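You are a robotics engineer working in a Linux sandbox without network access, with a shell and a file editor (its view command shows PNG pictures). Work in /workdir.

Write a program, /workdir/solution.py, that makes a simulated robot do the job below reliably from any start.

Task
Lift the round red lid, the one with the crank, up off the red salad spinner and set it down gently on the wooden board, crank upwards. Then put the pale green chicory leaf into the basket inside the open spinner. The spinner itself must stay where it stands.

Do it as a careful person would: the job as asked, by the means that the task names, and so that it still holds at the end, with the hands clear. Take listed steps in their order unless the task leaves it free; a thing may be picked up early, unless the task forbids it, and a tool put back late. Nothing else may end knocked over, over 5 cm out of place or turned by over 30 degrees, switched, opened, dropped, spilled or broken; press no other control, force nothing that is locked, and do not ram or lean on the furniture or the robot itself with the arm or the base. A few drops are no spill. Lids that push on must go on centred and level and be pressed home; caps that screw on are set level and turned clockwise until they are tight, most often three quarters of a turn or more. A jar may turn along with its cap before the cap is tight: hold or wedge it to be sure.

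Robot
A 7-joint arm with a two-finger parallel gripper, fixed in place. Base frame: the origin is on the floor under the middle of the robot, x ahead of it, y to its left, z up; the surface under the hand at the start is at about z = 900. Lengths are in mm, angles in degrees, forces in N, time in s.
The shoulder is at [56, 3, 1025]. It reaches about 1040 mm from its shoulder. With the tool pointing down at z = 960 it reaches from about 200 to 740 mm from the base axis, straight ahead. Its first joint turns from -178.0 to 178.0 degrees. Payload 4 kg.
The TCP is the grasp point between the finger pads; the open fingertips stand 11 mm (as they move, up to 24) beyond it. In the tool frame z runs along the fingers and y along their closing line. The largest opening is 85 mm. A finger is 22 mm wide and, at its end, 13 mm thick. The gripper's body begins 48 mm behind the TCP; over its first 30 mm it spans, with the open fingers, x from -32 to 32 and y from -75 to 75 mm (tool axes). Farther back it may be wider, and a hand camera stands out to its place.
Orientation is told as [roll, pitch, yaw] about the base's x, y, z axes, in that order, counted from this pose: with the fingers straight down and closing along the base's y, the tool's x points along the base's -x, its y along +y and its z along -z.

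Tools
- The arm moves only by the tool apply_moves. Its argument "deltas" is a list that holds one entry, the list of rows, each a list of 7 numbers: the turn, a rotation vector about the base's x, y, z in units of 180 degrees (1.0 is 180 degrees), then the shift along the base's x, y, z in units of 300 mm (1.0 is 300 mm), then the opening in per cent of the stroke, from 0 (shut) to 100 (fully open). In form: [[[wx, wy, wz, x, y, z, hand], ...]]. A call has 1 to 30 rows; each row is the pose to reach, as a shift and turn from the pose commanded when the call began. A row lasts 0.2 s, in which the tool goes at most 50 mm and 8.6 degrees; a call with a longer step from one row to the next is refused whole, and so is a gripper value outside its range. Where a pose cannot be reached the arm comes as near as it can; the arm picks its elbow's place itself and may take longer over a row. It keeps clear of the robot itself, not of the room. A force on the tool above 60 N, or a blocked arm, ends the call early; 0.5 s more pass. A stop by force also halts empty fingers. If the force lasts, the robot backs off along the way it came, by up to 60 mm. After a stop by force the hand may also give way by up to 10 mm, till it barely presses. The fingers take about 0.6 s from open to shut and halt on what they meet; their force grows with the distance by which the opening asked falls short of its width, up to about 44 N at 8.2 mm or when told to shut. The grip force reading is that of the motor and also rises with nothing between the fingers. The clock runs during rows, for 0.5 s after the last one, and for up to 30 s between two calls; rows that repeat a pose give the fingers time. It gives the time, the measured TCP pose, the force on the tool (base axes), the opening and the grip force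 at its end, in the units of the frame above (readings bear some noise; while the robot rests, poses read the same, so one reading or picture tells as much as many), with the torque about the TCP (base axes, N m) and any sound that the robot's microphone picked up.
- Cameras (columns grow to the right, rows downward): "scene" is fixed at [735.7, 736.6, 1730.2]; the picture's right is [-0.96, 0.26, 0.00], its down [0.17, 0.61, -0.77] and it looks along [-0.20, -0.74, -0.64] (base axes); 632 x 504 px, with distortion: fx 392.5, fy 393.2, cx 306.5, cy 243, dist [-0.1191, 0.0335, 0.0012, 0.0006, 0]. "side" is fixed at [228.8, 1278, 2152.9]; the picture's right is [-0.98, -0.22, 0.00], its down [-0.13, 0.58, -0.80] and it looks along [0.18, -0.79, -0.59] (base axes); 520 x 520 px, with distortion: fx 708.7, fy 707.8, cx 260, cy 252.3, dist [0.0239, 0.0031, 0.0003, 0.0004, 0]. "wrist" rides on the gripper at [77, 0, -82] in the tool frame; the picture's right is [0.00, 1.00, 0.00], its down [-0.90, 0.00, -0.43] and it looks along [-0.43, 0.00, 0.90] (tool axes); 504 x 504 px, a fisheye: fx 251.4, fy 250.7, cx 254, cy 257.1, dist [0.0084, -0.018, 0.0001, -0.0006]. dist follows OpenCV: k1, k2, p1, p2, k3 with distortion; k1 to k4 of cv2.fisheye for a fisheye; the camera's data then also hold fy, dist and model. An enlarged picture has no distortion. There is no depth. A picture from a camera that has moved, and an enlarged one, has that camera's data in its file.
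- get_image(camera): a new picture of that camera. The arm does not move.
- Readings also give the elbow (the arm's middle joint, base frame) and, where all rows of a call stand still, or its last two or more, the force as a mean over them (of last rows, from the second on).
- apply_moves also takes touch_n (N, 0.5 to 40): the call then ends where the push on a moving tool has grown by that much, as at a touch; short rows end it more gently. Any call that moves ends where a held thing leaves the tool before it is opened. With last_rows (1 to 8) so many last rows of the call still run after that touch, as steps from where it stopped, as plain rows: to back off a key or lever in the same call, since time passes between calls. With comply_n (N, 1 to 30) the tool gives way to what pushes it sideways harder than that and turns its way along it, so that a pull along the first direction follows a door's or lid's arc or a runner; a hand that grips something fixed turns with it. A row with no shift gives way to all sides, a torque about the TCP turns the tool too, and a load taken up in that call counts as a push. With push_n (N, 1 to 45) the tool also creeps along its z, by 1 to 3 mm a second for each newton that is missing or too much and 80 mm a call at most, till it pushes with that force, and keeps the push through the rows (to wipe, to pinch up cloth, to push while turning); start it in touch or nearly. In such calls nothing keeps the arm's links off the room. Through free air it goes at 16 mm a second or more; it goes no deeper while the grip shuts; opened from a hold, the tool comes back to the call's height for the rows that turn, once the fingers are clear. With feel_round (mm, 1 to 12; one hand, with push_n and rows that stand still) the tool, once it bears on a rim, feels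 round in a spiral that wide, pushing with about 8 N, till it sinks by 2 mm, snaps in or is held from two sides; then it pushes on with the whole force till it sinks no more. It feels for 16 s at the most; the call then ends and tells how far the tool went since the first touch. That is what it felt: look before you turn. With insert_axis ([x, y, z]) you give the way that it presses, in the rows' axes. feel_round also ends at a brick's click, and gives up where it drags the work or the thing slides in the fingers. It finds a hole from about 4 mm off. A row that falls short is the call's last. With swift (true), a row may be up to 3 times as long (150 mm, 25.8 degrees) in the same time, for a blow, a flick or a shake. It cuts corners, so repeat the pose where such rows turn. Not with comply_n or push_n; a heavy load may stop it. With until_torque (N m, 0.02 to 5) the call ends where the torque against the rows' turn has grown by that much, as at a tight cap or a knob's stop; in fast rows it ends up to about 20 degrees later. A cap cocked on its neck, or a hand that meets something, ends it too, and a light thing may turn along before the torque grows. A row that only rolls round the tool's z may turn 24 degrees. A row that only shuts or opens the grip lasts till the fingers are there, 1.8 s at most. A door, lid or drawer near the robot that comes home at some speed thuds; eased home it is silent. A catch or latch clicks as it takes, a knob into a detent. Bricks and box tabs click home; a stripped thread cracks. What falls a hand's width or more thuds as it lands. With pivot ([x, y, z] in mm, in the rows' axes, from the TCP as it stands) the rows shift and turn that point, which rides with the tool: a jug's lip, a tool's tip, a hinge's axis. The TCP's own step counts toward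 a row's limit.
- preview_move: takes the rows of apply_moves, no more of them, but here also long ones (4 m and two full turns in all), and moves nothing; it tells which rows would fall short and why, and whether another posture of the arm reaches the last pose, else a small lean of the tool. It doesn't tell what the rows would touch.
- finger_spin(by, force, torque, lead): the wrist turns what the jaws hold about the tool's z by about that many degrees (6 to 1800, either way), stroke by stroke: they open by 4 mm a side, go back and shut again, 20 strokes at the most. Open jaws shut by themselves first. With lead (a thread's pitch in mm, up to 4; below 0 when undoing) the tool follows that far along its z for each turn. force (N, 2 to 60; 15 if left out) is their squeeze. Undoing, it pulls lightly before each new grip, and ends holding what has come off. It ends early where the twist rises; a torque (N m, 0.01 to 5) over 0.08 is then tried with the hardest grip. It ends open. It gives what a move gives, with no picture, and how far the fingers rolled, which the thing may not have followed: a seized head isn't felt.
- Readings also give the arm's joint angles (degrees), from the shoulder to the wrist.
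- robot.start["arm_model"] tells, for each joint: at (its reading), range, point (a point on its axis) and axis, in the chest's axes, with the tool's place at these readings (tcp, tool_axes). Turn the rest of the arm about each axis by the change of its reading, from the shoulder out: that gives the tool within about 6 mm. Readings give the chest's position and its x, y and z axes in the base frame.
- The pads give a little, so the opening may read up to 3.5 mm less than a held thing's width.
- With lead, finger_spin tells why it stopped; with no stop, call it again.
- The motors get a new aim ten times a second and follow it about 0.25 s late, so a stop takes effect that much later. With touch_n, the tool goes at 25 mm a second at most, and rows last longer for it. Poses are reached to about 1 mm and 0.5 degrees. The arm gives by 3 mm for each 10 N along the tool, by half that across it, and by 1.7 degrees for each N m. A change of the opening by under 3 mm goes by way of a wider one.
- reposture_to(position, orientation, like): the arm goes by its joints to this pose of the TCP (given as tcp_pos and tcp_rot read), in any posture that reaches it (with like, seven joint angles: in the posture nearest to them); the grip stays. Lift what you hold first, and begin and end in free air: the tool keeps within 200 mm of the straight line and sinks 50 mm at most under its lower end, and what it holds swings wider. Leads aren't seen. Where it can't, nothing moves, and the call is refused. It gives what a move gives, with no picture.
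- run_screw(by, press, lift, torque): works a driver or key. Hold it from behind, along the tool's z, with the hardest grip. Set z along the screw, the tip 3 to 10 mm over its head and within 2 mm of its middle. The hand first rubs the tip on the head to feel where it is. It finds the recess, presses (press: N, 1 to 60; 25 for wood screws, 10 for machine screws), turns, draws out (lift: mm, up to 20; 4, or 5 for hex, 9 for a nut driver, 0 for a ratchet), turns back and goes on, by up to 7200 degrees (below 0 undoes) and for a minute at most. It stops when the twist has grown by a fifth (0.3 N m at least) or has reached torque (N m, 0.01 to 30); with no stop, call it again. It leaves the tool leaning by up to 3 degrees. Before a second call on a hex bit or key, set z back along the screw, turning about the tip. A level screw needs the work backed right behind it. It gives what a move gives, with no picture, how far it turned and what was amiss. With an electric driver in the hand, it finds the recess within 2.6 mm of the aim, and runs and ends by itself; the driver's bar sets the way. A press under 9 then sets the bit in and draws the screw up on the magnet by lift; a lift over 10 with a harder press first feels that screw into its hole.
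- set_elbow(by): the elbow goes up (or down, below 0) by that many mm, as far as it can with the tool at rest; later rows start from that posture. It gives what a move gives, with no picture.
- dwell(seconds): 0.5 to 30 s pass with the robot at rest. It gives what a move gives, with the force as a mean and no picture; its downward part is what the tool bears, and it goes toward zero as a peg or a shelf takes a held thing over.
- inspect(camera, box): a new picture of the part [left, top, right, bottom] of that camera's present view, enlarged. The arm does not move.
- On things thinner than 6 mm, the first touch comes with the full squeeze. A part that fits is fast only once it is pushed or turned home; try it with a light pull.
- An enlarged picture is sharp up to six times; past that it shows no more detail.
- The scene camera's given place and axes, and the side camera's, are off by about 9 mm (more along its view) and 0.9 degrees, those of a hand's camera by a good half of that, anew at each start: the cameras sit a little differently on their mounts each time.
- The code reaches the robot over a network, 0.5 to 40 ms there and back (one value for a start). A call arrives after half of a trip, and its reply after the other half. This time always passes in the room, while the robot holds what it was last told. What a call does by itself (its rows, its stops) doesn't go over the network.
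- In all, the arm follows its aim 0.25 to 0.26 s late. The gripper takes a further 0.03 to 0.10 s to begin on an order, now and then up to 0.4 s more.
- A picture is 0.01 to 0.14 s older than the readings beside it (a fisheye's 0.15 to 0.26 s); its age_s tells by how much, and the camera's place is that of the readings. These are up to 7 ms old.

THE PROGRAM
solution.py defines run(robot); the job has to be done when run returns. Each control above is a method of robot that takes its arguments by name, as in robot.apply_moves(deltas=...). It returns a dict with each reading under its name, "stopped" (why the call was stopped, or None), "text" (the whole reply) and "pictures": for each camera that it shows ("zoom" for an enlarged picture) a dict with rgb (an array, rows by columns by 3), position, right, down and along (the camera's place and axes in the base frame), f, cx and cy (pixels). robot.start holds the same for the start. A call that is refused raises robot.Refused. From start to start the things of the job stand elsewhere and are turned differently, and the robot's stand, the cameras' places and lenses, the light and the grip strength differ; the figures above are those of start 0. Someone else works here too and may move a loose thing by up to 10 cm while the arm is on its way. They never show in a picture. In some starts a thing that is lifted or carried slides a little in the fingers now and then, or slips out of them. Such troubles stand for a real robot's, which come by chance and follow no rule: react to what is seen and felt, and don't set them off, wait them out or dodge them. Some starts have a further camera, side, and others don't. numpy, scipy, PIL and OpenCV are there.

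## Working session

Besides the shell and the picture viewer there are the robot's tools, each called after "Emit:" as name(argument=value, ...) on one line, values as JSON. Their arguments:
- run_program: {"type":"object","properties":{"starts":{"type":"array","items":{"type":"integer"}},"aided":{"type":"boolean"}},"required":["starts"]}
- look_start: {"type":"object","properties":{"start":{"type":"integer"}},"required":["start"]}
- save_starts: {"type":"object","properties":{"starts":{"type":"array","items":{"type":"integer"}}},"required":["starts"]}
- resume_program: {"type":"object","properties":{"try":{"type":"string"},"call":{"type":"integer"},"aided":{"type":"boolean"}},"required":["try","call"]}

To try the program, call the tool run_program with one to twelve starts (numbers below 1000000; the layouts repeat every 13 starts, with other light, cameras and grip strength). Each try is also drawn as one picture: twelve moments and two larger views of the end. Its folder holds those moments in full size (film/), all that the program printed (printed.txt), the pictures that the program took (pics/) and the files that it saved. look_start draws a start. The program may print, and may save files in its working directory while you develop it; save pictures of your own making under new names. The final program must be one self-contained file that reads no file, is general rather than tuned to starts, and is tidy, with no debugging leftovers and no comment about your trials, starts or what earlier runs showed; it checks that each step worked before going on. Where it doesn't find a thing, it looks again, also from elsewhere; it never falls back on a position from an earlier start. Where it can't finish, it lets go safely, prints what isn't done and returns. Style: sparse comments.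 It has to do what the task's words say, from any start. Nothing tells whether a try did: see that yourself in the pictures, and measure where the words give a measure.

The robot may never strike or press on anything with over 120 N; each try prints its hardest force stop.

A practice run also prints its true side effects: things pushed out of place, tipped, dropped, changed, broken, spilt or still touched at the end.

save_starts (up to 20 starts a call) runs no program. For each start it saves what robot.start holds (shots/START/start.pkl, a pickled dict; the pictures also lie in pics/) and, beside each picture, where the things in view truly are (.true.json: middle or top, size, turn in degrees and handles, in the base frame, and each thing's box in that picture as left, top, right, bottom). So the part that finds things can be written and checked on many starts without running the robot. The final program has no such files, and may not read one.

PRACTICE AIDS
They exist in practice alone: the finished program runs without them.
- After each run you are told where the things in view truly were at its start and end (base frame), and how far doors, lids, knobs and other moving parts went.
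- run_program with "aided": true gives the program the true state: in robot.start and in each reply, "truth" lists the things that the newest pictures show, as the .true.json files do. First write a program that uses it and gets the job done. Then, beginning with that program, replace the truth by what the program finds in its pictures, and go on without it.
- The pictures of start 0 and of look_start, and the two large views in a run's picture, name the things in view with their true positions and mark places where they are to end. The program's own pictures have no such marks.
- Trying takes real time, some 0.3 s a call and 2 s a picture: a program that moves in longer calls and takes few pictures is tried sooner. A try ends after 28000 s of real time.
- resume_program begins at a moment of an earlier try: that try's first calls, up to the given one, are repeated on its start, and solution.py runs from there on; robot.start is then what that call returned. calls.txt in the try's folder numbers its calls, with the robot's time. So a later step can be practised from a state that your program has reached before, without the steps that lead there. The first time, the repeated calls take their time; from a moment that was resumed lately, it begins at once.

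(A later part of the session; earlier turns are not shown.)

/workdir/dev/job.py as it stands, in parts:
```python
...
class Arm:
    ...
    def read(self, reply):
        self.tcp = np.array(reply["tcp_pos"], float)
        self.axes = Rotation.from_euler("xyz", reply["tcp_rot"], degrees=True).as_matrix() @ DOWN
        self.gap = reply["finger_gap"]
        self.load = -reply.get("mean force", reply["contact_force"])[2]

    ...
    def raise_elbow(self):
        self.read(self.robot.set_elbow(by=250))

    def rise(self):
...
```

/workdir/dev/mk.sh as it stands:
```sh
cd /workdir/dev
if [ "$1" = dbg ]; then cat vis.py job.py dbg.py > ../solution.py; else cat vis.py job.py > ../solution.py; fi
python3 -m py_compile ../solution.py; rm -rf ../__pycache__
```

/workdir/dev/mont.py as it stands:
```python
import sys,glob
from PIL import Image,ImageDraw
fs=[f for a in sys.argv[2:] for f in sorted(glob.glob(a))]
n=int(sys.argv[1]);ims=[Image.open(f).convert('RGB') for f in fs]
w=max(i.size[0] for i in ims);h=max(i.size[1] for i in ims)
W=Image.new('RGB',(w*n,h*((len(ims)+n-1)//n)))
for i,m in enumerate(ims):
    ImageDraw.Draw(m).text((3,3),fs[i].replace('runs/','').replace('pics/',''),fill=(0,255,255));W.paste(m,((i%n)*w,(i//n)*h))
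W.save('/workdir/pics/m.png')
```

```bash
cd /workdir; python3 - <<'E'
p='/workdir/dev/job.py';s=open(p).read()
def rep(a,b):
    global s
    assert s.count(a)==1,(s.count(a),a)
    s=s.replace(a,b)
rep('''        self.read(self.robot.set_elbow(by=250))
''','''        with suppress(self.robot.Refused):
            self.read(self.robot.set_elbow(by=250))
''')
rep('''-reply.get("mean force", reply["contact_force"])[2]''','''-reply["contact_force"][2]''')
open(p,'w').write(s)
E
ls runs/030_start20/film; python3 dev/mont.py 3 runs/030_start20/film/0[3-6]*
```

```text
00_0s.png
01_18s.png
02_37s.png
03_48s.png
04_61s.png
05_73s.png
06_84s.png
07_102s.png
08_116s.png
09_137s.png
10_166s.png
11_180s.png
```

View /workdir/runs/030_start20/film.png

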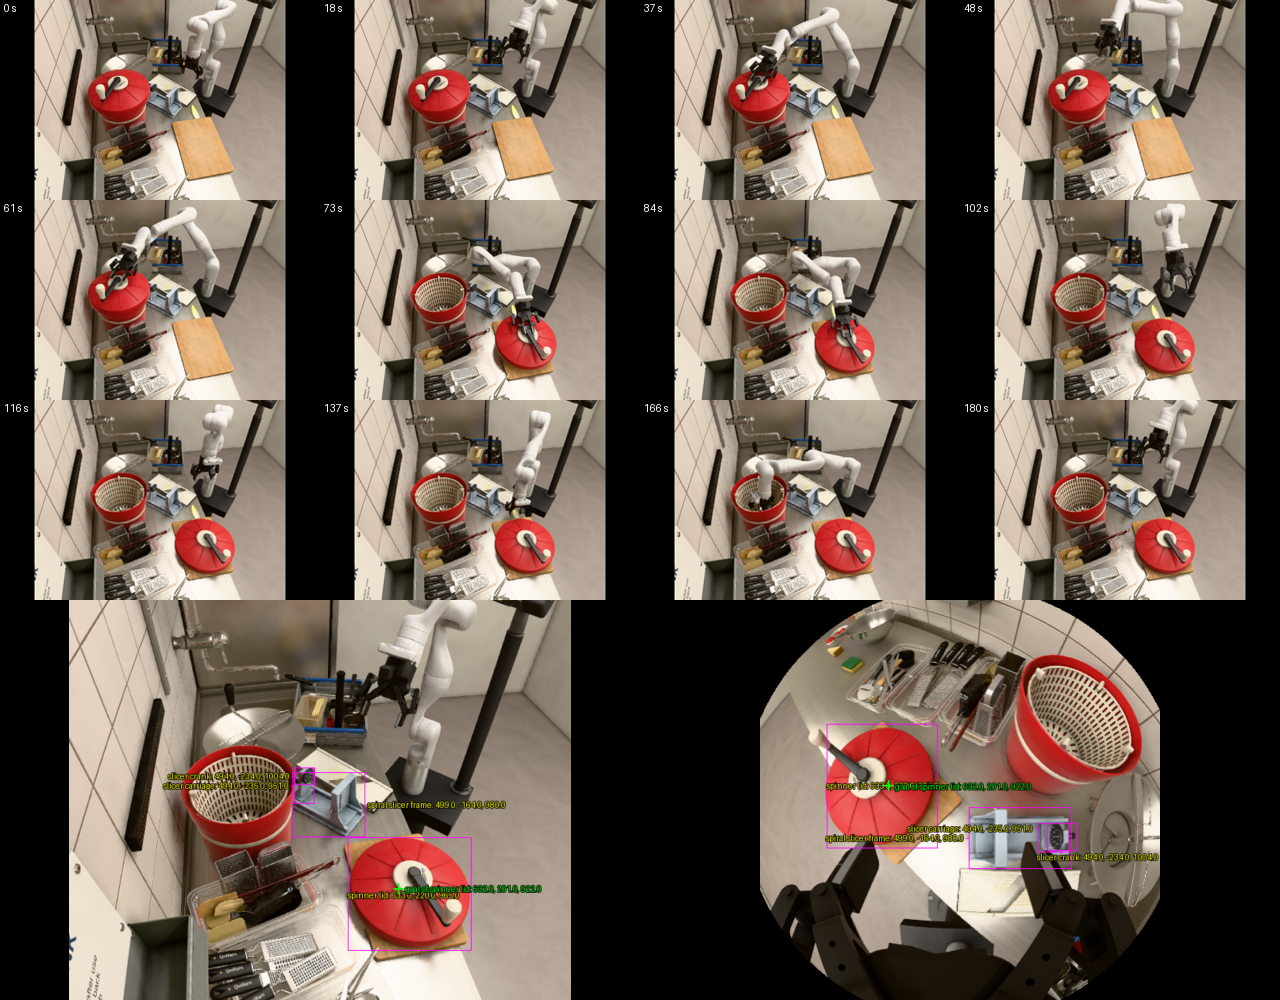

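```bash
cd /workdir; awk '{printf "%s:%s ", $1, substr($4,1,3)}' runs/030_start23/calls.txt; echo; awk '{printf "%s:%s ", $1, substr($4,1,3)}' runs/030_start24/calls.txt; python3 dev/mont.py 4 $(ls runs/030_start23/pics/*wrist.png | tail -9 | head -8)
```

```text
1:app 2:app 3:app 4:rep 5:app 6:get 7:get 8:get 9:get 10:get 11:get 12:app 13:get 14:app 15:get 16:app 17:app 18:app 19:get 20:app 21:app 22:app 23:get 24:app 25:app 26:app 27:app 28:app 29:app 30:app 31:app 32:app 33:app 34:app 35:app 36:app 37:rep 38:app 39:get 40:get 41:rep 42:app 43:get 44:app 45:app 46:get 47:app 48:get 49:app 50:app 51:app 52:get 53:app 54:app 55:app 56:app 57:app 58:app 59:app 60:app 61:app 62:app 63:app 64:app 65:get 66:app 67:app 68:app 69:app 70:app 71:app 72:app 73:get 74:rep 75:app 
1:app 2:app 3:app 4:rep 5:app 6:get 7:get 8:get 9:get 10:get 11:get 12:app 13:get 14:app 15:get 16:app 17:app 18:app 19:get 20:app 21:app 22:app 23:get 24:app 25:app 26:app 27:app 28:app 29:app 30:app 31:app 32:rep 33:app 34:get 35:get 36:rep 37:app 38:get 39:app 40:app 41:get 42:app 43:get 44:app 45:app 46:app 47:get 48:app 49:app 50:app 51:app 52:app 53:app 54:app 55:app 56:app 57:app 58:app 59:app 60:get 61:app 62:app 63:app 64:app 65:app 66:app 67:app 68:get 69:rep 70:app 
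```

View /workdir/pics/m.png

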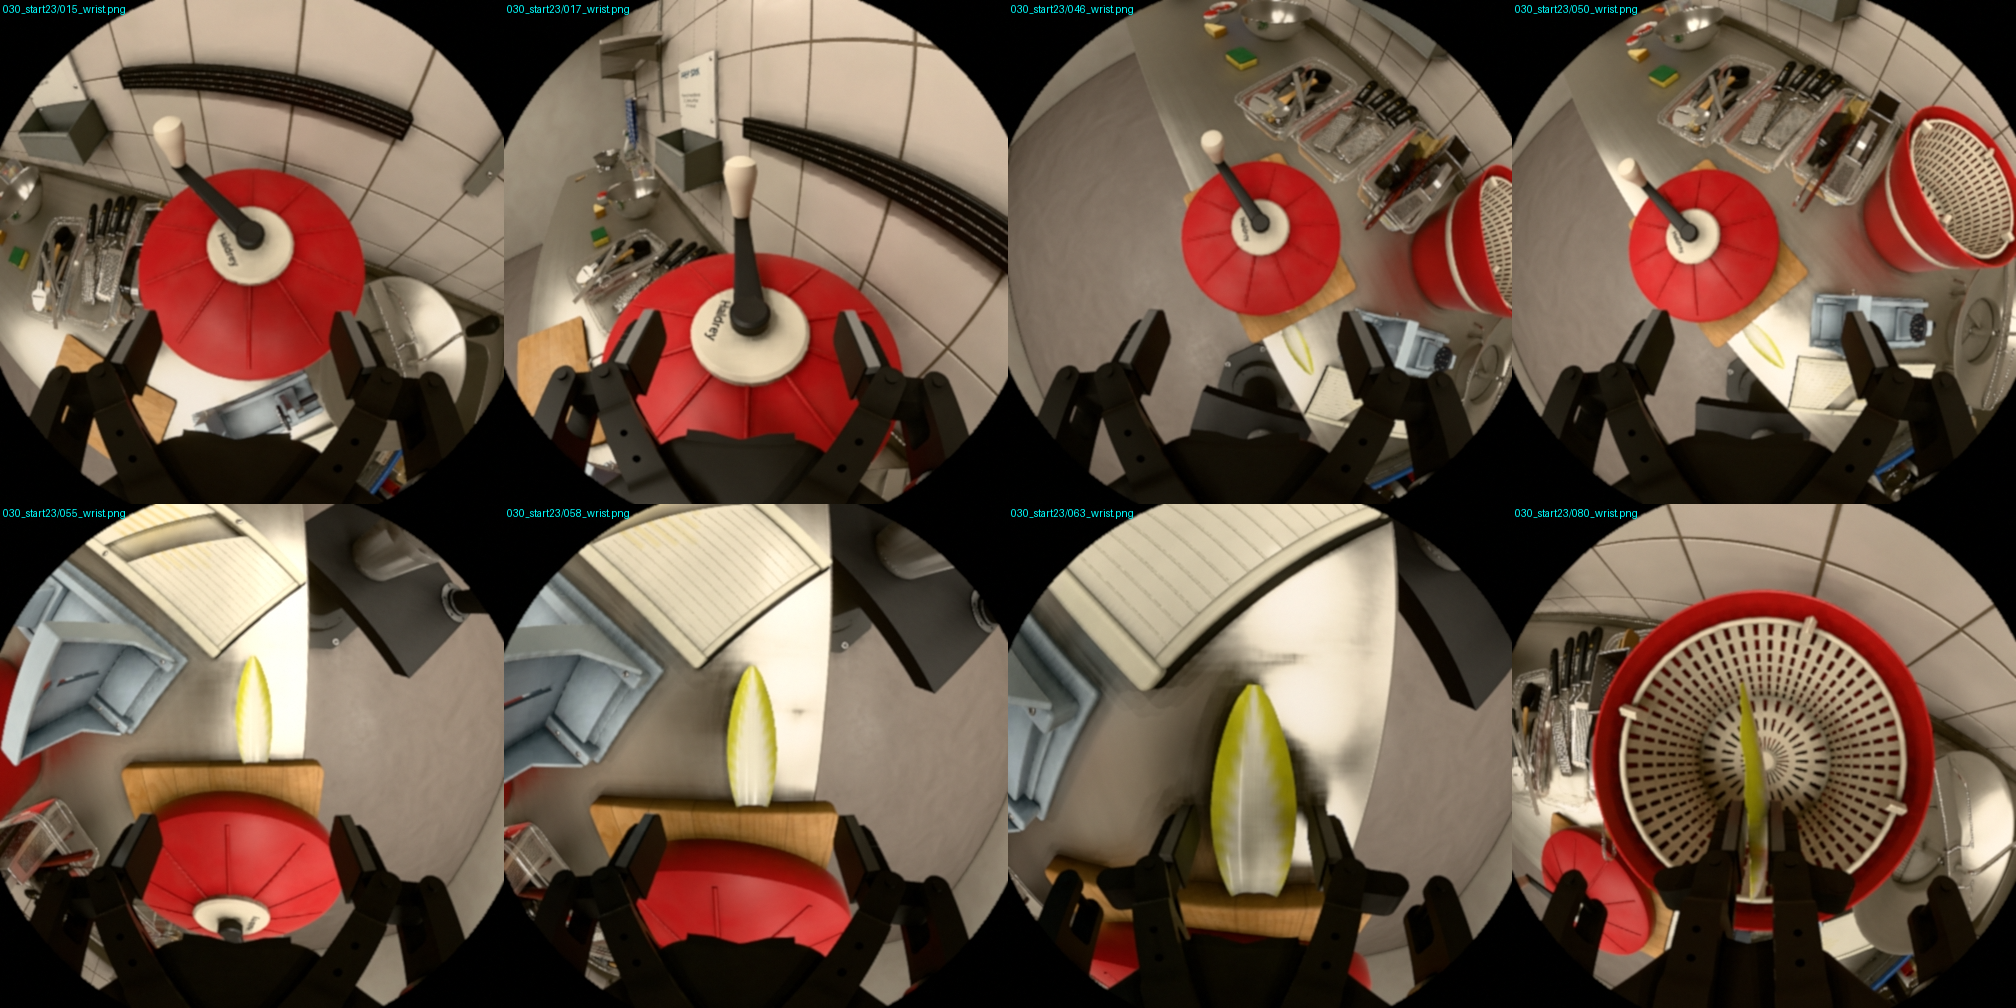

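```bash
cd /workdir; sh dev/mk.sh dbg; cat > dev/scan.sh <<'E'
# short summary of runs: slides, holds, odd stops
for r in "$@"; do
echo "$(basename $r) lid: $(grep -E '^[0-9]+ (shift<grip_lid|move_lid|shift<move_lid)' $r/log.txt | sed -E 's/.*rel \[.* (-?[0-9.]+) *\] (t[0-9]+).*/\1\2/; s/^[0-9]+ .*left the tool.*/LOST/; s/^[0-9]+ .*/?/' | tr '\n' ' ') bd$(grep -c bear_down $r/log.txt) leaf: $(grep -E '^[0-9]+ (grip_leaf|carry_leaf)' $r/log.txt | sed -E 's/.*gap ([0-9.]+).*rel \[.* (-?[0-9.]+) *\] (t[0-9]+).*/\1:\2\3/; s/^[0-9]+ .*left the tool.*/LOST/; s/^[0-9]+ .*/?/' | tr '\n' ' ')"
grep -E "stopped|thud" $r/log.txt | grep -vE "^[0-9]+ (grip_lid|shift<move_lid|straddle_leaf|move_leaf|let_go)[^ ]* .*force on the tool changed" | grep -v "set_gap<pinch_leaf" | cut -c1-200 | sed 's/^/     /'
grep "None" $r/log.txt | sed 's/^/     /'
done
E
```

```text
(no output)
```

Emit:
run_program(starts=[32,33,34,35,36,37,38,39,40,41,42,43], aided=true)

```text
start 32: the program ran to its end; ended at 146 s after 72 calls; force stops 0; side effects: none; picture: runs/033_start32/film.png
truly, at the start (base frame, mm): spinner lid middle [705.0, -299.0, 1183.0], turned -141.0 degrees; board top [597.0, 166.0, 922.0], turned -135.0 degrees; chicory leaf middle [395.0, 28.0, 907.0], turned -135.0 degrees; spiral slicer frame middle [463.0, -200.0, 980.0], turned -90.0 degrees; slicer crank middle [458.0, -269.0, 1004.0], turned to 0.0 degrees (shut 0.0, open 360.0); slicer carriage middle [458.0, -271.0, 951.0], slid to 0.0 (shut 0.0, open 95.0); flat slicer frame middle [307.0, -204.0, 917.0], turned -94.0 degrees; handled box grater middle [785.0, -117.0, 1003.0], turned 153.0 degrees; salad spinner middle [706.0, -298.0, 1031.0], turned -135.0 degrees; wooden board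 middle [597.0, 166.0, 911.0], turned -135.0 degrees; worn spatula middle [830.0, -105.0, 995.0], turned -28.0 degrees; spinner crank middle [799.0, -269.0, 1263.0], turned to -0.0 degrees (shut 0.0, open 360.0); black scoop middle [798.0, -56.0, 980.0], turned -24.0 degrees; shallow pull-out bin middle [409.0, -76.0, 748.0], slid to 0.0 (shut 0.0, open 220.0); deep pull-out bin middle [498.0, 12.0, 736.0], slid to 0.0 (shut 0.0, open 220.0); cream spatula middle [863.0, -115.0, 961.0], turned -26.0 degrees
truly, at the end (base frame, mm): spinner lid middle [594.0, 186.0, 965.0], turned -103.0 degrees; board top [597.0, 166.0, 922.0], turned -135.0 degrees; chicory leaf middle [708.0, -312.0, 931.0], turned -22.0 degrees; slicer crank middle [458.0, -269.0, 1004.0], turned to 0.0 degrees (shut 0.0, open 360.0); spinner crank middle [650.0, 267.0, 1045.0], turned to 0.2 degrees (shut 0.0, open 360.0); spiral slicer frame middle [463.0, -200.0, 980.0], turned -90.0 degrees
truly, parts that move: slicer crank turns from 0 (shut) to 360 (open) degrees: 0 at the start, 0 to 0 on the way, 0 at the end; slicer carriage slides from 0 (shut) to 95 (open) mm: 0 at the start, 0 to 0 on the way, 0 at the end; spinner crank turns from 0 (shut) to 360 (open) degrees: -0 at the start, -0 to 0.3 on the way, 0.2 at the end; shallow pull-out bin slides from 0 (shut) to 220 (open) mm: 0 at the start, 0 to 0 on the way, 0 at the end; deep pull-out bin slides from 0 (shut) to 220 (open) mm: 0 at the start, 0 to 0 on the way, 0 at the end; mill crank turns from 0 (shut) to 360 (open) degrees: -0 at the start, -0 to -0 on the way, -0 at the end; short tweezers leg turns from 0 (shut) to 6 (open) degrees: -0 at the start, -0 to -0 on the way, -0 at the end; utensil drawer slides from 0 (shut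) to 380 (open) mm: 0 at the start, 0 to 0 on the way, 0 at the end
Done.

start 33: the program ran to its end; ended at 159 s after 80 calls; force stops 0; side effects: none; picture: runs/033_start33/film.png
truly, at the start (base frame, mm): spinner lid middle [740.0, -264.0, 1183.0], turned -141.0 degrees; board top [632.0, 201.0, 922.0], turned -135.0 degrees; chicory leaf middle [431.0, 63.0, 907.0], turned -135.0 degrees; flat slicer frame middle [343.0, -168.0, 917.0], turned -94.0 degrees; spiral slicer frame middle [499.0, -164.0, 980.0], turned -90.0 degrees; slicer crank middle [494.0, -234.0, 1004.0], turned to 0.0 degrees (shut 0.0, open 360.0); slicer carriage middle [494.0, -235.0, 951.0], slid to 0.0 (shut 0.0, open 95.0); left stacking bar middle [214.0, -319.0, 988.0], turned to -0.0 degrees (shut 0.0, open 175.0); black tamper middle [162.0, -311.0, 1055.0], turned -135.0 degrees; narrow plating ring middle [132.0, -255.0, 929.0], turned -135.0 degrees; shallow pull-out bin middle [444.0, -41.0, 748.0], slid to 0.0 (shut 0.0, open 220.0); wooden board middle [632.0, 201.0, 911.0], turned -135.0 degrees; deep pull-out bin middle [534.0, 48.0, 736.0], slid to 0.0 (shut 0.0, open 220.0); red nozzle case middle [149.0, -357.0, 943.0], turned -135.0 degrees; steel pudding mould middle [81.0, -296.0, 935.0], turned -135.0 degrees; piping nozzle middle [81.0, -296.0, 929.0], turned -135.0 degrees
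truly, at the end (base frame, mm): spinner lid middle [633.0, 222.0, 965.0], turned -101.0 degrees; board top [632.0, 201.0, 922.0], turned -135.0 degrees; chicory leaf middle [724.0, -270.0, 931.0], turned 165.0 degrees; slicer crank middle [494.0, -234.0, 1004.0], turned to 0.0 degrees (shut 0.0, open 360.0); spiral slicer frame middle [499.0, -164.0, 980.0], turned -90.0 degrees; slicer carriage middle [494.0, -235.0, 951.0], slid to 0.0 (shut 0.0, open 95.0)
truly, parts that move: slicer crank turns from 0 (shut) to 360 (open) degrees: 0 at the start, 0 to 0 on the way, 0 at the end; slicer carriage slides from 0 (shut) to 95 (open) mm: 0 at the start, 0 to 0 on the way, 0 at the end; left stacking bar turns from 0 (shut) to 175 (open) degrees: -0 at the start, -0 to -0 on the way, -0 at the end; shallow pull-out bin slides from 0 (shut) to 220 (open) mm: 0 at the start, 0 to 0 on the way, 0 at the end; deep pull-out bin slides from 0 (shut) to 220 (open) mm: 0 at the start, 0 to 0 on the way, 0 at the end; spinner crank turns from 0 (shut) to 360 (open) degrees: -0 at the start, -0.8 to -0 on the way, -0.7 at the end; mill crank turns from 0 (shut) to 360 (open) degrees: -0 at the start, -0 to -0 on the way, -0 at the end; short tweezers leg turns from 0 (shut) to 6 (open) degrees: -0 at the start, -0 to -0 on the way, -0 at the end
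survey: it found no way there; nothing moved
Done.

start 34: the program ran to its end; ended at 139 s after 71 calls; force stops 0; side effects: none; picture: runs/033_start34/film.png
truly, at the start (base frame, mm): spinner lid middle [705.0, -299.0, 1183.0], turned -141.0 degrees; board top [597.0, 166.0, 922.0], turned -135.0 degrees; chicory leaf middle [395.0, 28.0, 907.0], turned -135.0 degrees; spiral slicer frame middle [463.0, -200.0, 980.0], turned -90.0 degrees; slicer crank middle [458.0, -269.0, 1004.0], turned to 0.0 degrees (shut 0.0, open 360.0); slicer carriage middle [458.0, -271.0, 951.0], slid to 0.0 (shut 0.0, open 95.0); flat slicer frame middle [307.0, -204.0, 917.0], turned -94.0 degrees; handled box grater middle [785.0, -117.0, 1003.0], turned 153.0 degrees; salad spinner middle [706.0, -298.0, 1031.0], turned -135.0 degrees; wooden board middle [597.0, 166.0, 911.0], turned -135.0 degrees; worn spatula middle [830.0, -105.0, 995.0], turned -28.0 degrees; spinner crank middle [799.0, -269.0, 1263.0], turned to -0.0 degrees (shut 0.0, open 360.0); black scoop middle [798.0, -56.0, 980.0], turned -24.0 degrees; shallow pull-out bin middle [409.0, -76.0, 748.0], slid to 0.0 (shut 0.0, open 220.0); deep pull-out bin middle [498.0, 12.0, 736.0], slid to 0.0 (shut 0.0, open 220.0); cream spatula middle [863.0, -115.0, 961.0], turned -26.0 degrees
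truly, at the end (base frame, mm): spinner lid middle [596.0, 187.0, 965.0], turned -104.0 degrees; board top [597.0, 166.0, 922.0], turned -135.0 degrees; chicory leaf middle [684.0, -301.0, 931.0], turned 154.0 degrees; slicer crank middle [458.0, -269.0, 1004.0], turned to 0.0 degrees (shut 0.0, open 360.0); spinner crank middle [651.0, 268.0, 1045.0], turned to 1.2 degrees (shut 0.0, open 360.0); spiral slicer frame middle [463.0, -200.0, 980.0], turned -90.0 degrees
truly, parts that move: slicer crank turns from 0 (shut) to 360 (open) degrees: 0 at the start, 0 to 0 on the way, 0 at the end; slicer carriage slides from 0 (shut) to 95 (open) mm: 0 at the start, 0 to 0 on the way, 0 at the end; spinner crank turns from 0 (shut) to 360 (open) degrees: -0 at the start, -0.1 to 1.3 on the way, 1.2 at the end; shallow pull-out bin slides from 0 (shut) to 220 (open) mm: 0 at the start, 0 to 0 on the way, 0 at the end; deep pull-out bin slides from 0 (shut) to 220 (open) mm: 0 at the start, 0 to 0 on the way, 0 at the end; mill crank turns from 0 (shut) to 360 (open) degrees: -0 at the start, -0 to -0 on the way, -0 at the end; utensil drawer slides from 0 (shut) to 380 (open) mm: 0 at the start, 0 to 0 on the way, 0 at the end; long tweezers leg turns from 0 (shut) to 6 (open) degrees: -0 at the start, -0 to -0 on the way, -0 at the end
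Done.

start 35: the program ran to its end; ended at 139 s after 71 calls; force stops 0; side effects: none; picture: runs/033_start35/film.png
truly, at the start (base frame, mm): spinner lid middle [740.0, -264.0, 1183.0], turned -141.0 degrees; board top [632.0, 201.0, 922.0], turned -135.0 degrees; chicory leaf middle [431.0, 63.0, 907.0], turned -135.0 degrees; flat slicer frame middle [343.0, -168.0, 917.0], turned -94.0 degrees; spiral slicer frame middle [499.0, -164.0, 980.0], turned -90.0 degrees; slicer crank middle [494.0, -234.0, 1004.0], turned to 0.0 degrees (shut 0.0, open 360.0); slicer carriage middle [494.0, -235.0, 951.0], slid to 0.0 (shut 0.0, open 95.0); left stacking bar middle [214.0, -319.0, 988.0], turned to -0.0 degrees (shut 0.0, open 175.0); black tamper middle [162.0, -311.0, 1055.0], turned -135.0 degrees; narrow plating ring middle [132.0, -255.0, 929.0], turned -135.0 degrees; shallow pull-out bin middle [444.0, -41.0, 748.0], slid to 0.0 (shut 0.0, open 220.0); wooden board middle [632.0, 201.0, 911.0], turned -135.0 degrees; deep pull-out bin middle [534.0, 48.0, 736.0], slid to 0.0 (shut 0.0, open 220.0); red nozzle case middle [149.0, -357.0, 943.0], turned -135.0 degrees; steel pudding mould middle [81.0, -296.0, 935.0], turned -135.0 degrees; piping nozzle middle [81.0, -296.0, 929.0], turned -135.0 degrees
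truly, at the end (base frame, mm): spinner lid middle [635.0, 222.0, 965.0], turned -101.0 degrees; board top [632.0, 201.0, 922.0], turned -135.0 degrees; chicory leaf middle [723.0, -270.0, 931.0], turned 162.0 degrees; slicer crank middle [494.0, -234.0, 1004.0], turned to 0.0 degrees (shut 0.0, open 360.0); spiral slicer frame middle [499.0, -164.0, 980.0], turned -90.0 degrees; slicer carriage middle [494.0, -235.0, 951.0], slid to 0.0 (shut 0.0, open 95.0)
truly, parts that move: slicer crank turns from 0 (shut) to 360 (open) degrees: 0 at the start, 0 to 0 on the way, 0 at the end; slicer carriage slides from 0 (shut) to 95 (open) mm: 0 at the start, 0 to 0 on the way, 0 at the end; left stacking bar turns from 0 (shut) to 175 (open) degrees: -0 at the start, -0 to -0 on the way, -0 at the end; shallow pull-out bin slides from 0 (shut) to 220 (open) mm: 0 at the start, 0 to 0 on the way, 0 at the end; deep pull-out bin slides from 0 (shut) to 220 (open) mm: 0 at the start, 0 to 0 on the way, 0 at the end; spinner crank turns from 0 (shut) to 360 (open) degrees: -0 at the start, -0 to 1.1 on the way, 1.1 at the end; mill crank turns from 0 (shut) to 360 (open) degrees: -0 at the start, -0 to -0 on the way, -0 at the end; short tweezers leg turns from 0 (shut) to 6 (open) degrees: -0 at the start, -0 to -0 on the way, -0 at the end
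Done.

start 36: the program ran to its end; ended at 146 s after 71 calls; force stops 0; side effects: none; picture: runs/033_start36/film.png
truly, at the start (base frame, mm): spinner lid middle [705.0, -299.0, 1183.0], turned -141.0 degrees; board top [597.0, 166.0, 922.0], turned -135.0 degrees; chicory leaf middle [395.0, 28.0, 907.0], turned -135.0 degrees; spiral slicer frame middle [463.0, -200.0, 980.0], turned -90.0 degrees; slicer crank middle [458.0, -269.0, 1004.0], turned to 0.0 degrees (shut 0.0, open 360.0); slicer carriage middle [458.0, -271.0, 951.0], slid to 0.0 (shut 0.0, open 95.0); flat slicer frame middle [307.0, -204.0, 917.0], turned -94.0 degrees; handled box grater middle [785.0, -117.0, 1003.0], turned 153.0 degrees; salad spinner middle [706.0, -298.0, 1031.0], turned -135.0 degrees; wooden board middle [597.0, 166.0, 911.0], turned -135.0 degrees; worn spatula middle [830.0, -105.0, 995.0], turned -28.0 degrees; spinner crank middle [799.0, -269.0, 1263.0], turned to -0.0 degrees (shut 0.0, open 360.0); black scoop middle [798.0, -56.0, 980.0], turned -24.0 degrees; shallow pull-out bin middle [409.0, -76.0, 748.0], slid to 0.0 (shut 0.0, open 220.0); deep pull-out bin middle [498.0, 12.0, 736.0], slid to 0.0 (shut 0.0, open 220.0); cream spatula middle [863.0, -115.0, 961.0], turned -26.0 degrees
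truly, at the end (base frame, mm): spinner lid middle [598.0, 181.0, 965.0], turned -103.0 degrees; board top [597.0, 166.0, 922.0], turned -135.0 degrees; chicory leaf middle [687.0, -302.0, 931.0], turned 161.0 degrees; slicer crank middle [458.0, -269.0, 1004.0], turned to 0.0 degrees (shut 0.0, open 360.0); spinner crank middle [653.0, 262.0, 1045.0], turned to -0.4 degrees (shut 0.0, open 360.0); spiral slicer frame middle [463.0, -200.0, 980.0], turned -90.0 degrees
truly, parts that move: slicer crank turns from 0 (shut) to 360 (open) degrees: 0 at the start, 0 to 0 on the way, 0 at the end; slicer carriage slides from 0 (shut) to 95 (open) mm: 0 at the start, 0 to 0 on the way, 0 at the end; spinner crank turns from 0 (shut) to 360 (open) degrees: -0 at the start, -0.5 to 0.1 on the way, -0.4 at the end; shallow pull-out bin slides from 0 (shut) to 220 (open) mm: 0 at the start, 0 to 0 on the way, 0 at the end; deep pull-out bin slides from 0 (shut) to 220 (open) mm: 0 at the start, 0 to 0 on the way, 0 at the end; mill crank turns from 0 (shut) to 360 (open) degrees: -0 at the start, -0 to -0 on the way, -0 at the end; short tweezers leg turns from 0 (shut) to 6 (open) degrees: -0 at the start, -0 to -0 on the way, -0 at the end; utensil drawer slides from 0 (shut) to 380 (open) mm: 0 at the start, 0 to 0 on the way, 0 at the end
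Done.

start 37: the program ran to its end; ended at 408 s after 245 calls; force stops 0; side effects: spinner lid on the floor; cream spatula was pushed out of place; worn spatula was pushed out of place; picture: runs/033_start37/film.png
truly, at the start (base frame, mm): spinner lid middle [740.0, -264.0, 1183.0], turned -141.0 degrees; board top [632.0, 201.0, 922.0], turned -135.0 degrees; chicory leaf middle [431.0, 63.0, 907.0], turned -135.0 degrees; flat slicer frame middle [343.0, -168.0, 917.0], turned -94.0 degrees; spiral slicer frame middle [499.0, -164.0, 980.0], turned -90.0 degrees; slicer crank middle [494.0, -234.0, 1004.0], turned to 0.0 degrees (shut 0.0, open 360.0); slicer carriage middle [494.0, -235.0, 951.0], slid to 0.0 (shut 0.0, open 95.0); left stacking bar middle [214.0, -319.0, 988.0], turned to -0.0 degrees (shut 0.0, open 175.0); black tamper middle [162.0, -311.0, 1055.0], turned -135.0 degrees; narrow plating ring middle [132.0, -255.0, 929.0], turned -135.0 degrees; shallow pull-out bin middle [444.0, -41.0, 748.0], slid to 0.0 (shut 0.0, open 220.0); wooden board middle [632.0, 201.0, 911.0], turned -135.0 degrees; deep pull-out bin middle [534.0, 48.0, 736.0], slid to 0.0 (shut 0.0, open 220.0); red nozzle case middle [149.0, -357.0, 943.0], turned -135.0 degrees; steel pudding mould middle [81.0, -296.0, 935.0], turned -135.0 degrees; piping nozzle middle [81.0, -296.0, 929.0], turned -135.0 degrees
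truly, at the end (base frame, mm): spinner lid middle [238.0, 732.0, 66.0], turned 168.0 degrees; board top [632.0, 201.0, 922.0], turned -135.0 degrees; chicory leaf middle [431.0, 63.0, 907.0], turned -135.0 degrees
truly, parts that move: slicer crank turns from 0 (shut) to 360 (open) degrees: 0 at the start, 0 to 0 on the way, 0 at the end; slicer carriage slides from 0 (shut) to 95 (open) mm: 0 at the start, 0 to 0.1 on the way, 0.1 at the end; left stacking bar turns from 0 (shut) to 175 (open) degrees: -0 at the start, -0 to -0 on the way, -0 at the end; shallow pull-out bin slides from 0 (shut) to 220 (open) mm: 0 at the start, 0 to 0 on the way, 0 at the end; deep pull-out bin slides from 0 (shut) to 220 (open) mm: 0 at the start, 0 to 0 on the way, 0 at the end; spinner crank turns from 0 (shut) to 360 (open) degrees: -0 at the start, -3.2 to -0 on the way, -2.8 at the end; mill crank turns from 0 (shut) to 360 (open) degrees: -0 at the start, -0 to -0 on the way, -0 at the end; spinner basket turns from 0 (shut) to 360 (open) degrees: -0 at the start, -0 to -0 on the way, -0 at the end
move_lid: the thing slipped out of the fingers
move_lid: the lid is not to be seen
move_lid: the lid is not to be seen
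move_lid: the lid is not to be seen
move_lid: the lid is not to be seen
move_lid: the lid is not to be seen
move_lid: the lid is not to be seen
move_lid: the lid is not to be seen
move_lid: the lid is not to be seen
move_lid failed
Not done: the lid is not on the board; the leaf is not in the basket

start 38: the program ran to its end; ended at 139 s after 71 calls; force stops 0; side effects: none; picture: runs/033_start38/film.png
truly, at the start (base frame, mm): spinner lid middle [740.0, -264.0, 1183.0], turned -141.0 degrees; board top [632.0, 201.0, 922.0], turned -135.0 degrees; chicory leaf middle [431.0, 63.0, 907.0], turned -135.0 degrees; flat slicer frame middle [343.0, -168.0, 917.0], turned -94.0 degrees; spiral slicer frame middle [499.0, -164.0, 980.0], turned -90.0 degrees; slicer crank middle [494.0, -234.0, 1004.0], turned to 0.0 degrees (shut 0.0, open 360.0); slicer carriage middle [494.0, -235.0, 951.0], slid to 0.0 (shut 0.0, open 95.0); left stacking bar middle [214.0, -319.0, 988.0], turned to -0.0 degrees (shut 0.0, open 175.0); black tamper middle [162.0, -311.0, 1055.0], turned -135.0 degrees; narrow plating ring middle [132.0, -255.0, 929.0], turned -135.0 degrees; shallow pull-out bin middle [444.0, -41.0, 748.0], slid to 0.0 (shut 0.0, open 220.0); wooden board middle [632.0, 201.0, 911.0], turned -135.0 degrees; deep pull-out bin middle [534.0, 48.0, 736.0], slid to 0.0 (shut 0.0, open 220.0); red nozzle case middle [149.0, -357.0, 943.0], turned -135.0 degrees; steel pudding mould middle [81.0, -296.0, 935.0], turned -135.0 degrees; piping nozzle middle [81.0, -296.0, 929.0], turned -135.0 degrees
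truly, at the end (base frame, mm): spinner lid middle [632.0, 218.0, 965.0], turned -101.0 degrees; board top [632.0, 201.0, 922.0], turned -135.0 degrees; chicory leaf middle [724.0, -270.0, 931.0], turned 164.0 degrees; slicer crank middle [494.0, -234.0, 1004.0], turned to 0.0 degrees (shut 0.0, open 360.0); spiral slicer frame middle [499.0, -164.0, 980.0], turned -90.0 degrees; slicer carriage middle [494.0, -235.0, 951.0], slid to 0.0 (shut 0.0, open 95.0)
truly, parts that move: slicer crank turns from 0 (shut) to 360 (open) degrees: 0 at the start, 0 to 0 on the way, 0 at the end; slicer carriage slides from 0 (shut) to 95 (open) mm: 0 at the start, 0 to 0 on the way, 0 at the end; left stacking bar turns from 0 (shut) to 175 (open) degrees: -0 at the start, -0 to -0 on the way, -0 at the end; shallow pull-out bin slides from 0 (shut) to 220 (open) mm: 0 at the start, 0 to 0 on the way, 0 at the end; deep pull-out bin slides from 0 (shut) to 220 (open) mm: 0 at the start, 0 to 0 on the way, 0 at the end; spinner crank turns from 0 (shut) to 360 (open) degrees: -0 at the start, -0.7 to 0.1 on the way, -0.6 at the end; mill crank turns from 0 (shut) to 360 (open) degrees: -0 at the start, -0 to -0 on the way, -0 at the end; short tweezers leg turns from 0 (shut) to 6 (open) degrees: -0 at the start, -0 to -0 on the way, -0 at the end
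Done.

start 39: the program ran to its end; ended at 141 s after 73 calls; force stops 0; side effects: none; picture: runs/033_start39/film.png
truly, at the start (base frame, mm): spinner lid middle [776.0, -299.0, 1183.0], turned -141.0 degrees; board top [668.0, 166.0, 922.0], turned -135.0 degrees; chicory leaf middle [466.0, 28.0, 907.0], turned -135.0 degrees; flat slicer frame middle [378.0, -204.0, 917.0], turned -94.0 degrees; spiral slicer frame middle [534.0, -200.0, 980.0], turned -90.0 degrees; slicer crank middle [529.0, -269.0, 1004.0], turned to 0.0 degrees (shut 0.0, open 360.0); slicer carriage middle [529.0, -271.0, 951.0], slid to 0.0 (shut 0.0, open 95.0); left stacking bar middle [249.0, -354.0, 988.0], turned to -0.0 degrees (shut 0.0, open 175.0); black tamper middle [198.0, -346.0, 1055.0], turned -135.0 degrees; narrow plating ring middle [167.0, -290.0, 929.0], turned -135.0 degrees; shallow pull-out bin middle [480.0, -76.0, 748.0], slid to 0.0 (shut 0.0, open 220.0); wooden board middle [668.0, 166.0, 911.0], turned -135.0 degrees; steel pudding mould middle [116.0, -331.0, 935.0], turned -135.0 degrees; piping nozzle middle [116.0, -331.0, 929.0], turned -135.0 degrees; deep pull-out bin middle [569.0, 12.0, 736.0], slid to 0.0 (shut 0.0, open 220.0)
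truly, at the end (base frame, mm): spinner lid middle [663.0, 184.0, 965.0], turned -105.0 degrees; board top [668.0, 166.0, 922.0], turned -135.0 degrees; chicory leaf middle [765.0, -307.0, 931.0], turned 162.0 degrees; slicer crank middle [529.0, -269.0, 1004.0], turned to 0.0 degrees (shut 0.0, open 360.0); spiral slicer frame middle [534.0, -200.0, 980.0], turned -90.0 degrees
truly, parts that move: slicer crank turns from 0 (shut) to 360 (open) degrees: 0 at the start, 0 to 0 on the way, 0 at the end; slicer carriage slides from 0 (shut) to 95 (open) mm: 0 at the start, 0 to 0 on the way, 0 at the end; left stacking bar turns from 0 (shut) to 175 (open) degrees: -0 at the start, -0 to -0 on the way, -0 at the end; shallow pull-out bin slides from 0 (shut) to 220 (open) mm: 0 at the start, 0 to 0 on the way, 0 at the end; deep pull-out bin slides from 0 (shut) to 220 (open) mm: 0 at the start, 0 to 0 on the way, 0 at the end; spinner crank turns from 0 (shut) to 360 (open) degrees: -0 at the start, -0.5 to 0.1 on the way, -0.4 at the end; mill crank turns from 0 (shut) to 360 (open) degrees: -0 at the start, -0 to -0 on the way, -0 at the end; short tweezers leg turns from 0 (shut) to 6 (open) degrees: -0 at the start, -0 to -0 on the way, -0 at the end
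Done.

start 40: the program ran to its end; ended at 143 s after 71 calls; force stops 0; side effects: none; picture: runs/033_start40/film.png
truly, at the start (base frame, mm): spinner lid middle [705.0, -299.0, 1183.0], turned -141.0 degrees; board top [597.0, 166.0, 922.0], turned -135.0 degrees; chicory leaf middle [395.0, 28.0, 907.0], turned -135.0 degrees; spiral slicer frame middle [463.0, -200.0, 980.0], turned -90.0 degrees; slicer crank middle [458.0, -269.0, 1004.0], turned to 0.0 degrees (shut 0.0, open 360.0); slicer carriage middle [458.0, -271.0, 951.0], slid to 0.0 (shut 0.0, open 95.0); flat slicer frame middle [307.0, -204.0, 917.0], turned -94.0 degrees; handled box grater middle [785.0, -117.0, 1003.0], turned 153.0 degrees; salad spinner middle [706.0, -298.0, 1031.0], turned -135.0 degrees; wooden board middle [597.0, 166.0, 911.0], turned -135.0 degrees; worn spatula middle [830.0, -105.0, 995.0], turned -28.0 degrees; spinner crank middle [799.0, -269.0, 1263.0], turned to -0.0 degrees (shut 0.0, open 360.0); black scoop middle [798.0, -56.0, 980.0], turned -24.0 degrees; shallow pull-out bin middle [409.0, -76.0, 748.0], slid to 0.0 (shut 0.0, open 220.0); deep pull-out bin middle [498.0, 12.0, 736.0], slid to 0.0 (shut 0.0, open 220.0); cream spatula middle [863.0, -115.0, 961.0], turned -26.0 degrees
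truly, at the end (base frame, mm): spinner lid middle [598.0, 184.0, 965.0], turned -103.0 degrees; board top [597.0, 166.0, 922.0], turned -135.0 degrees; chicory leaf middle [709.0, -311.0, 931.0], turned -21.0 degrees; slicer crank middle [458.0, -269.0, 1004.0], turned to 0.0 degrees (shut 0.0, open 360.0); spinner crank middle [653.0, 265.0, 1045.0], turned to 0.0 degrees (shut 0.0, open 360.0); spiral slicer frame middle [463.0, -200.0, 980.0], turned -90.0 degrees
truly, parts that move: slicer crank turns from 0 (shut) to 360 (open) degrees: 0 at the start, 0 to 0 on the way, 0 at the end; slicer carriage slides from 0 (shut) to 95 (open) mm: 0 at the start, 0 to 0 on the way, 0 at the end; spinner crank turns from 0 (shut) to 360 (open) degrees: -0 at the start, -0.3 to 0.1 on the way, 0 at the end; shallow pull-out bin slides from 0 (shut) to 220 (open) mm: 0 at the start, 0 to 0 on the way, 0 at the end; deep pull-out bin slides from 0 (shut) to 220 (open) mm: 0 at the start, 0 to 0 on the way, 0 at the end; mill crank turns from 0 (shut) to 360 (open) degrees: -0 at the start, -0 to -0 on the way, -0 at the end; short tweezers leg turns from 0 (shut) to 6 (open) degrees: -0 at the start, -0 to -0 on the way, -0 at the end; utensil drawer slides from 0 (shut) to 380 (open) mm: 0 at the start, 0 to 0 on the way, 0 at the end
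Done.

start 41: the program ran to its end; ended at 165 s after 88 calls; force stops 0; side effects: none; picture: runs/033_start41/film.png
truly, at the start (base frame, mm): spinner lid middle [740.0, -264.0, 1183.0], turned -141.0 degrees; board top [632.0, 201.0, 922.0], turned -135.0 degrees; chicory leaf middle [431.0, 63.0, 907.0], turned -135.0 degrees; flat slicer frame middle [343.0, -168.0, 917.0], turned -94.0 degrees; spiral slicer frame middle [499.0, -164.0, 980.0], turned -90.0 degrees; slicer crank middle [494.0, -234.0, 1004.0], turned to 0.0 degrees (shut 0.0, open 360.0); slicer carriage middle [494.0, -235.0, 951.0], slid to 0.0 (shut 0.0, open 95.0); left stacking bar middle [214.0, -319.0, 988.0], turned to -0.0 degrees (shut 0.0, open 175.0); black tamper middle [162.0, -311.0, 1055.0], turned -135.0 degrees; narrow plating ring middle [132.0, -255.0, 929.0], turned -135.0 degrees; shallow pull-out bin middle [444.0, -41.0, 748.0], slid to 0.0 (shut 0.0, open 220.0); wooden board middle [632.0, 201.0, 911.0], turned -135.0 degrees; deep pull-out bin middle [534.0, 48.0, 736.0], slid to 0.0 (shut 0.0, open 220.0); red nozzle case middle [149.0, -357.0, 943.0], turned -135.0 degrees; steel pudding mould middle [81.0, -296.0, 935.0], turned -135.0 degrees; piping nozzle middle [81.0, -296.0, 929.0], turned -135.0 degrees
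truly, at the end (base frame, mm): spinner lid middle [639.0, 230.0, 965.0], turned -96.0 degrees; board top [632.0, 201.0, 922.0], turned -135.0 degrees; chicory leaf middle [703.0, -263.0, 931.0], turned 167.0 degrees; slicer crank middle [494.0, -234.0, 1004.0], turned to 0.0 degrees (shut 0.0, open 360.0); spiral slicer frame middle [499.0, -164.0, 980.0], turned -90.0 degrees; slicer carriage middle [494.0, -235.0, 951.0], slid to 0.0 (shut 0.0, open 95.0)
truly, parts that move: slicer crank turns from 0 (shut) to 360 (open) degrees: 0 at the start, 0 to 0 on the way, 0 at the end; slicer carriage slides from 0 (shut) to 95 (open) mm: 0 at the start, 0 to 0 on the way, 0 at the end; left stacking bar turns from 0 (shut) to 175 (open) degrees: -0 at the start, -0 to -0 on the way, -0 at the end; shallow pull-out bin slides from 0 (shut) to 220 (open) mm: 0 at the start, 0 to 0 on the way, 0 at the end; deep pull-out bin slides from 0 (shut) to 220 (open) mm: 0 at the start, 0 to 0 on the way, 0 at the end; spinner crank turns from 0 (shut) to 360 (open) degrees: -0 at the start, -0 to 3.4 on the way, 3.3 at the end; mill crank turns from 0 (shut) to 360 (open) degrees: -0 at the start, -0 to -0 on the way, -0 at the end; short tweezers leg turns from 0 (shut) to 6 (open) degrees: -0 at the start, -0 to -0 on the way, -0 at the end
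move_lid: the thing slipped out of the fingers
Done.

start 42: the program ran to its end; ended at 141 s after 71 calls; force stops 0; side effects: none; picture: runs/033_start42/film.png
truly, at the start (base frame, mm): spinner lid middle [776.0, -299.0, 1183.0], turned -141.0 degrees; board top [668.0, 166.0, 922.0], turned -135.0 degrees; chicory leaf middle [466.0, 28.0, 907.0], turned -135.0 degrees; flat slicer frame middle [378.0, -204.0, 917.0], turned -94.0 degrees; spiral slicer frame middle [534.0, -200.0, 980.0], turned -90.0 degrees; slicer crank middle [529.0, -269.0, 1004.0], turned to 0.0 degrees (shut 0.0, open 360.0); slicer carriage middle [529.0, -271.0, 951.0], slid to 0.0 (shut 0.0, open 95.0); left stacking bar middle [249.0, -354.0, 988.0], turned to -0.0 degrees (shut 0.0, open 175.0); black tamper middle [198.0, -346.0, 1055.0], turned -135.0 degrees; narrow plating ring middle [167.0, -290.0, 929.0], turned -135.0 degrees; shallow pull-out bin middle [480.0, -76.0, 748.0], slid to 0.0 (shut 0.0, open 220.0); wooden board middle [668.0, 166.0, 911.0], turned -135.0 degrees; steel pudding mould middle [116.0, -331.0, 935.0], turned -135.0 degrees; piping nozzle middle [116.0, -331.0, 929.0], turned -135.0 degrees; deep pull-out bin middle [569.0, 12.0, 736.0], slid to 0.0 (shut 0.0, open 220.0)
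truly, at the end (base frame, mm): spinner lid middle [670.0, 183.0, 965.0], turned -105.0 degrees; board top [668.0, 166.0, 922.0], turned -135.0 degrees; chicory leaf middle [763.0, -306.0, 931.0], turned 168.0 degrees; slicer crank middle [529.0, -269.0, 1004.0], turned to 0.0 degrees (shut 0.0, open 360.0); spiral slicer frame middle [534.0, -200.0, 980.0], turned -90.0 degrees
truly, parts that move: slicer crank turns from 0 (shut) to 360 (open) degrees: 0 at the start, 0 to 0 on the way, 0 at the end; slicer carriage slides from 0 (shut) to 95 (open) mm: 0 at the start, 0 to 0 on the way, 0 at the end; left stacking bar turns from 0 (shut) to 175 (open) degrees: -0 at the start, -0 to -0 on the way, -0 at the end; shallow pull-out bin slides from 0 (shut) to 220 (open) mm: 0 at the start, 0 to 0 on the way, 0 at the end; deep pull-out bin slides from 0 (shut) to 220 (open) mm: 0 at the start, 0 to 0 on the way, 0 at the end; spinner crank turns from 0 (shut) to 360 (open) degrees: -0 at the start, -0.9 to -0 on the way, -0.8 at the end; mill crank turns from 0 (shut) to 360 (open) degrees: -0 at the start, -0 to -0 on the way, -0 at the end; short tweezers leg turns from 0 (shut) to 6 (open) degrees: -0 at the start, -0 to -0 on the way, -0 at the end
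Done.

start 43: the program ran to its end; ended at 177 s after 95 calls; force stops 0; side effects: none; picture: runs/033_start43/film.png
truly, at the start (base frame, mm): spinner lid middle [705.0, -299.0, 1183.0], turned -141.0 degrees; board top [597.0, 166.0, 922.0], turned -135.0 degrees; chicory leaf middle [395.0, 28.0, 907.0], turned -135.0 degrees; spiral slicer frame middle [463.0, -200.0, 980.0], turned -90.0 degrees; slicer crank middle [458.0, -269.0, 1004.0], turned to 0.0 degrees (shut 0.0, open 360.0); slicer carriage middle [458.0, -271.0, 951.0], slid to 0.0 (shut 0.0, open 95.0); flat slicer frame middle [307.0, -204.0, 917.0], turned -94.0 degrees; handled box grater middle [785.0, -117.0, 1003.0], turned 153.0 degrees; salad spinner middle [706.0, -298.0, 1031.0], turned -135.0 degrees; wooden board middle [597.0, 166.0, 911.0], turned -135.0 degrees; worn spatula middle [830.0, -105.0, 995.0], turned -28.0 degrees; spinner crank middle [799.0, -269.0, 1263.0], turned to -0.0 degrees (shut 0.0, open 360.0); black scoop middle [798.0, -56.0, 980.0], turned -24.0 degrees; shallow pull-out bin middle [409.0, -76.0, 748.0], slid to 0.0 (shut 0.0, open 220.0); deep pull-out bin middle [498.0, 12.0, 736.0], slid to 0.0 (shut 0.0, open 220.0); cream spatula middle [863.0, -115.0, 961.0], turned -26.0 degrees
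truly, at the end (base frame, mm): spinner lid middle [595.0, 182.0, 965.0], turned -99.0 degrees; board top [597.0, 166.0, 922.0], turned -135.0 degrees; chicory leaf middle [669.0, -269.0, 931.0], turned -22.0 degrees; slicer crank middle [458.0, -269.0, 1004.0], turned to 0.0 degrees (shut 0.0, open 360.0); spinner crank middle [641.0, 269.0, 1045.0], turned to 2.9 degrees (shut 0.0, open 360.0); spiral slicer frame middle [463.0, -200.0, 980.0], turned -90.0 degrees
truly, parts that move: slicer crank turns from 0 (shut) to 360 (open) degrees: 0 at the start, 0 to 0 on the way, 0 at the end; slicer carriage slides from 0 (shut) to 95 (open) mm: 0 at the start, 0 to 0 on the way, 0 at the end; spinner crank turns from 0 (shut) to 360 (open) degrees: -0 at the start, -0 to 3 on the way, 2.9 at the end; shallow pull-out bin slides from 0 (shut) to 220 (open) mm: 0 at the start, 0 to 0 on the way, 0 at the end; deep pull-out bin slides from 0 (shut) to 220 (open) mm: 0 at the start, 0 to 0 on the way, 0 at the end; mill crank turns from 0 (shut) to 360 (open) degrees: -0 at the start, -0 to -0 on the way, -0 at the end; short tweezers leg turns from 0 (shut) to 6 (open) degrees: -0 at the start, -0 to -0 on the way, -0 at the end; utensil drawer slides from 0 (shut) to 380 (open) mm: 0 at the start, 0 to 0 on the way, 0 at the end
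move_lid: the lid did not come up freely
move_leaf: something is in the way
Done.
```

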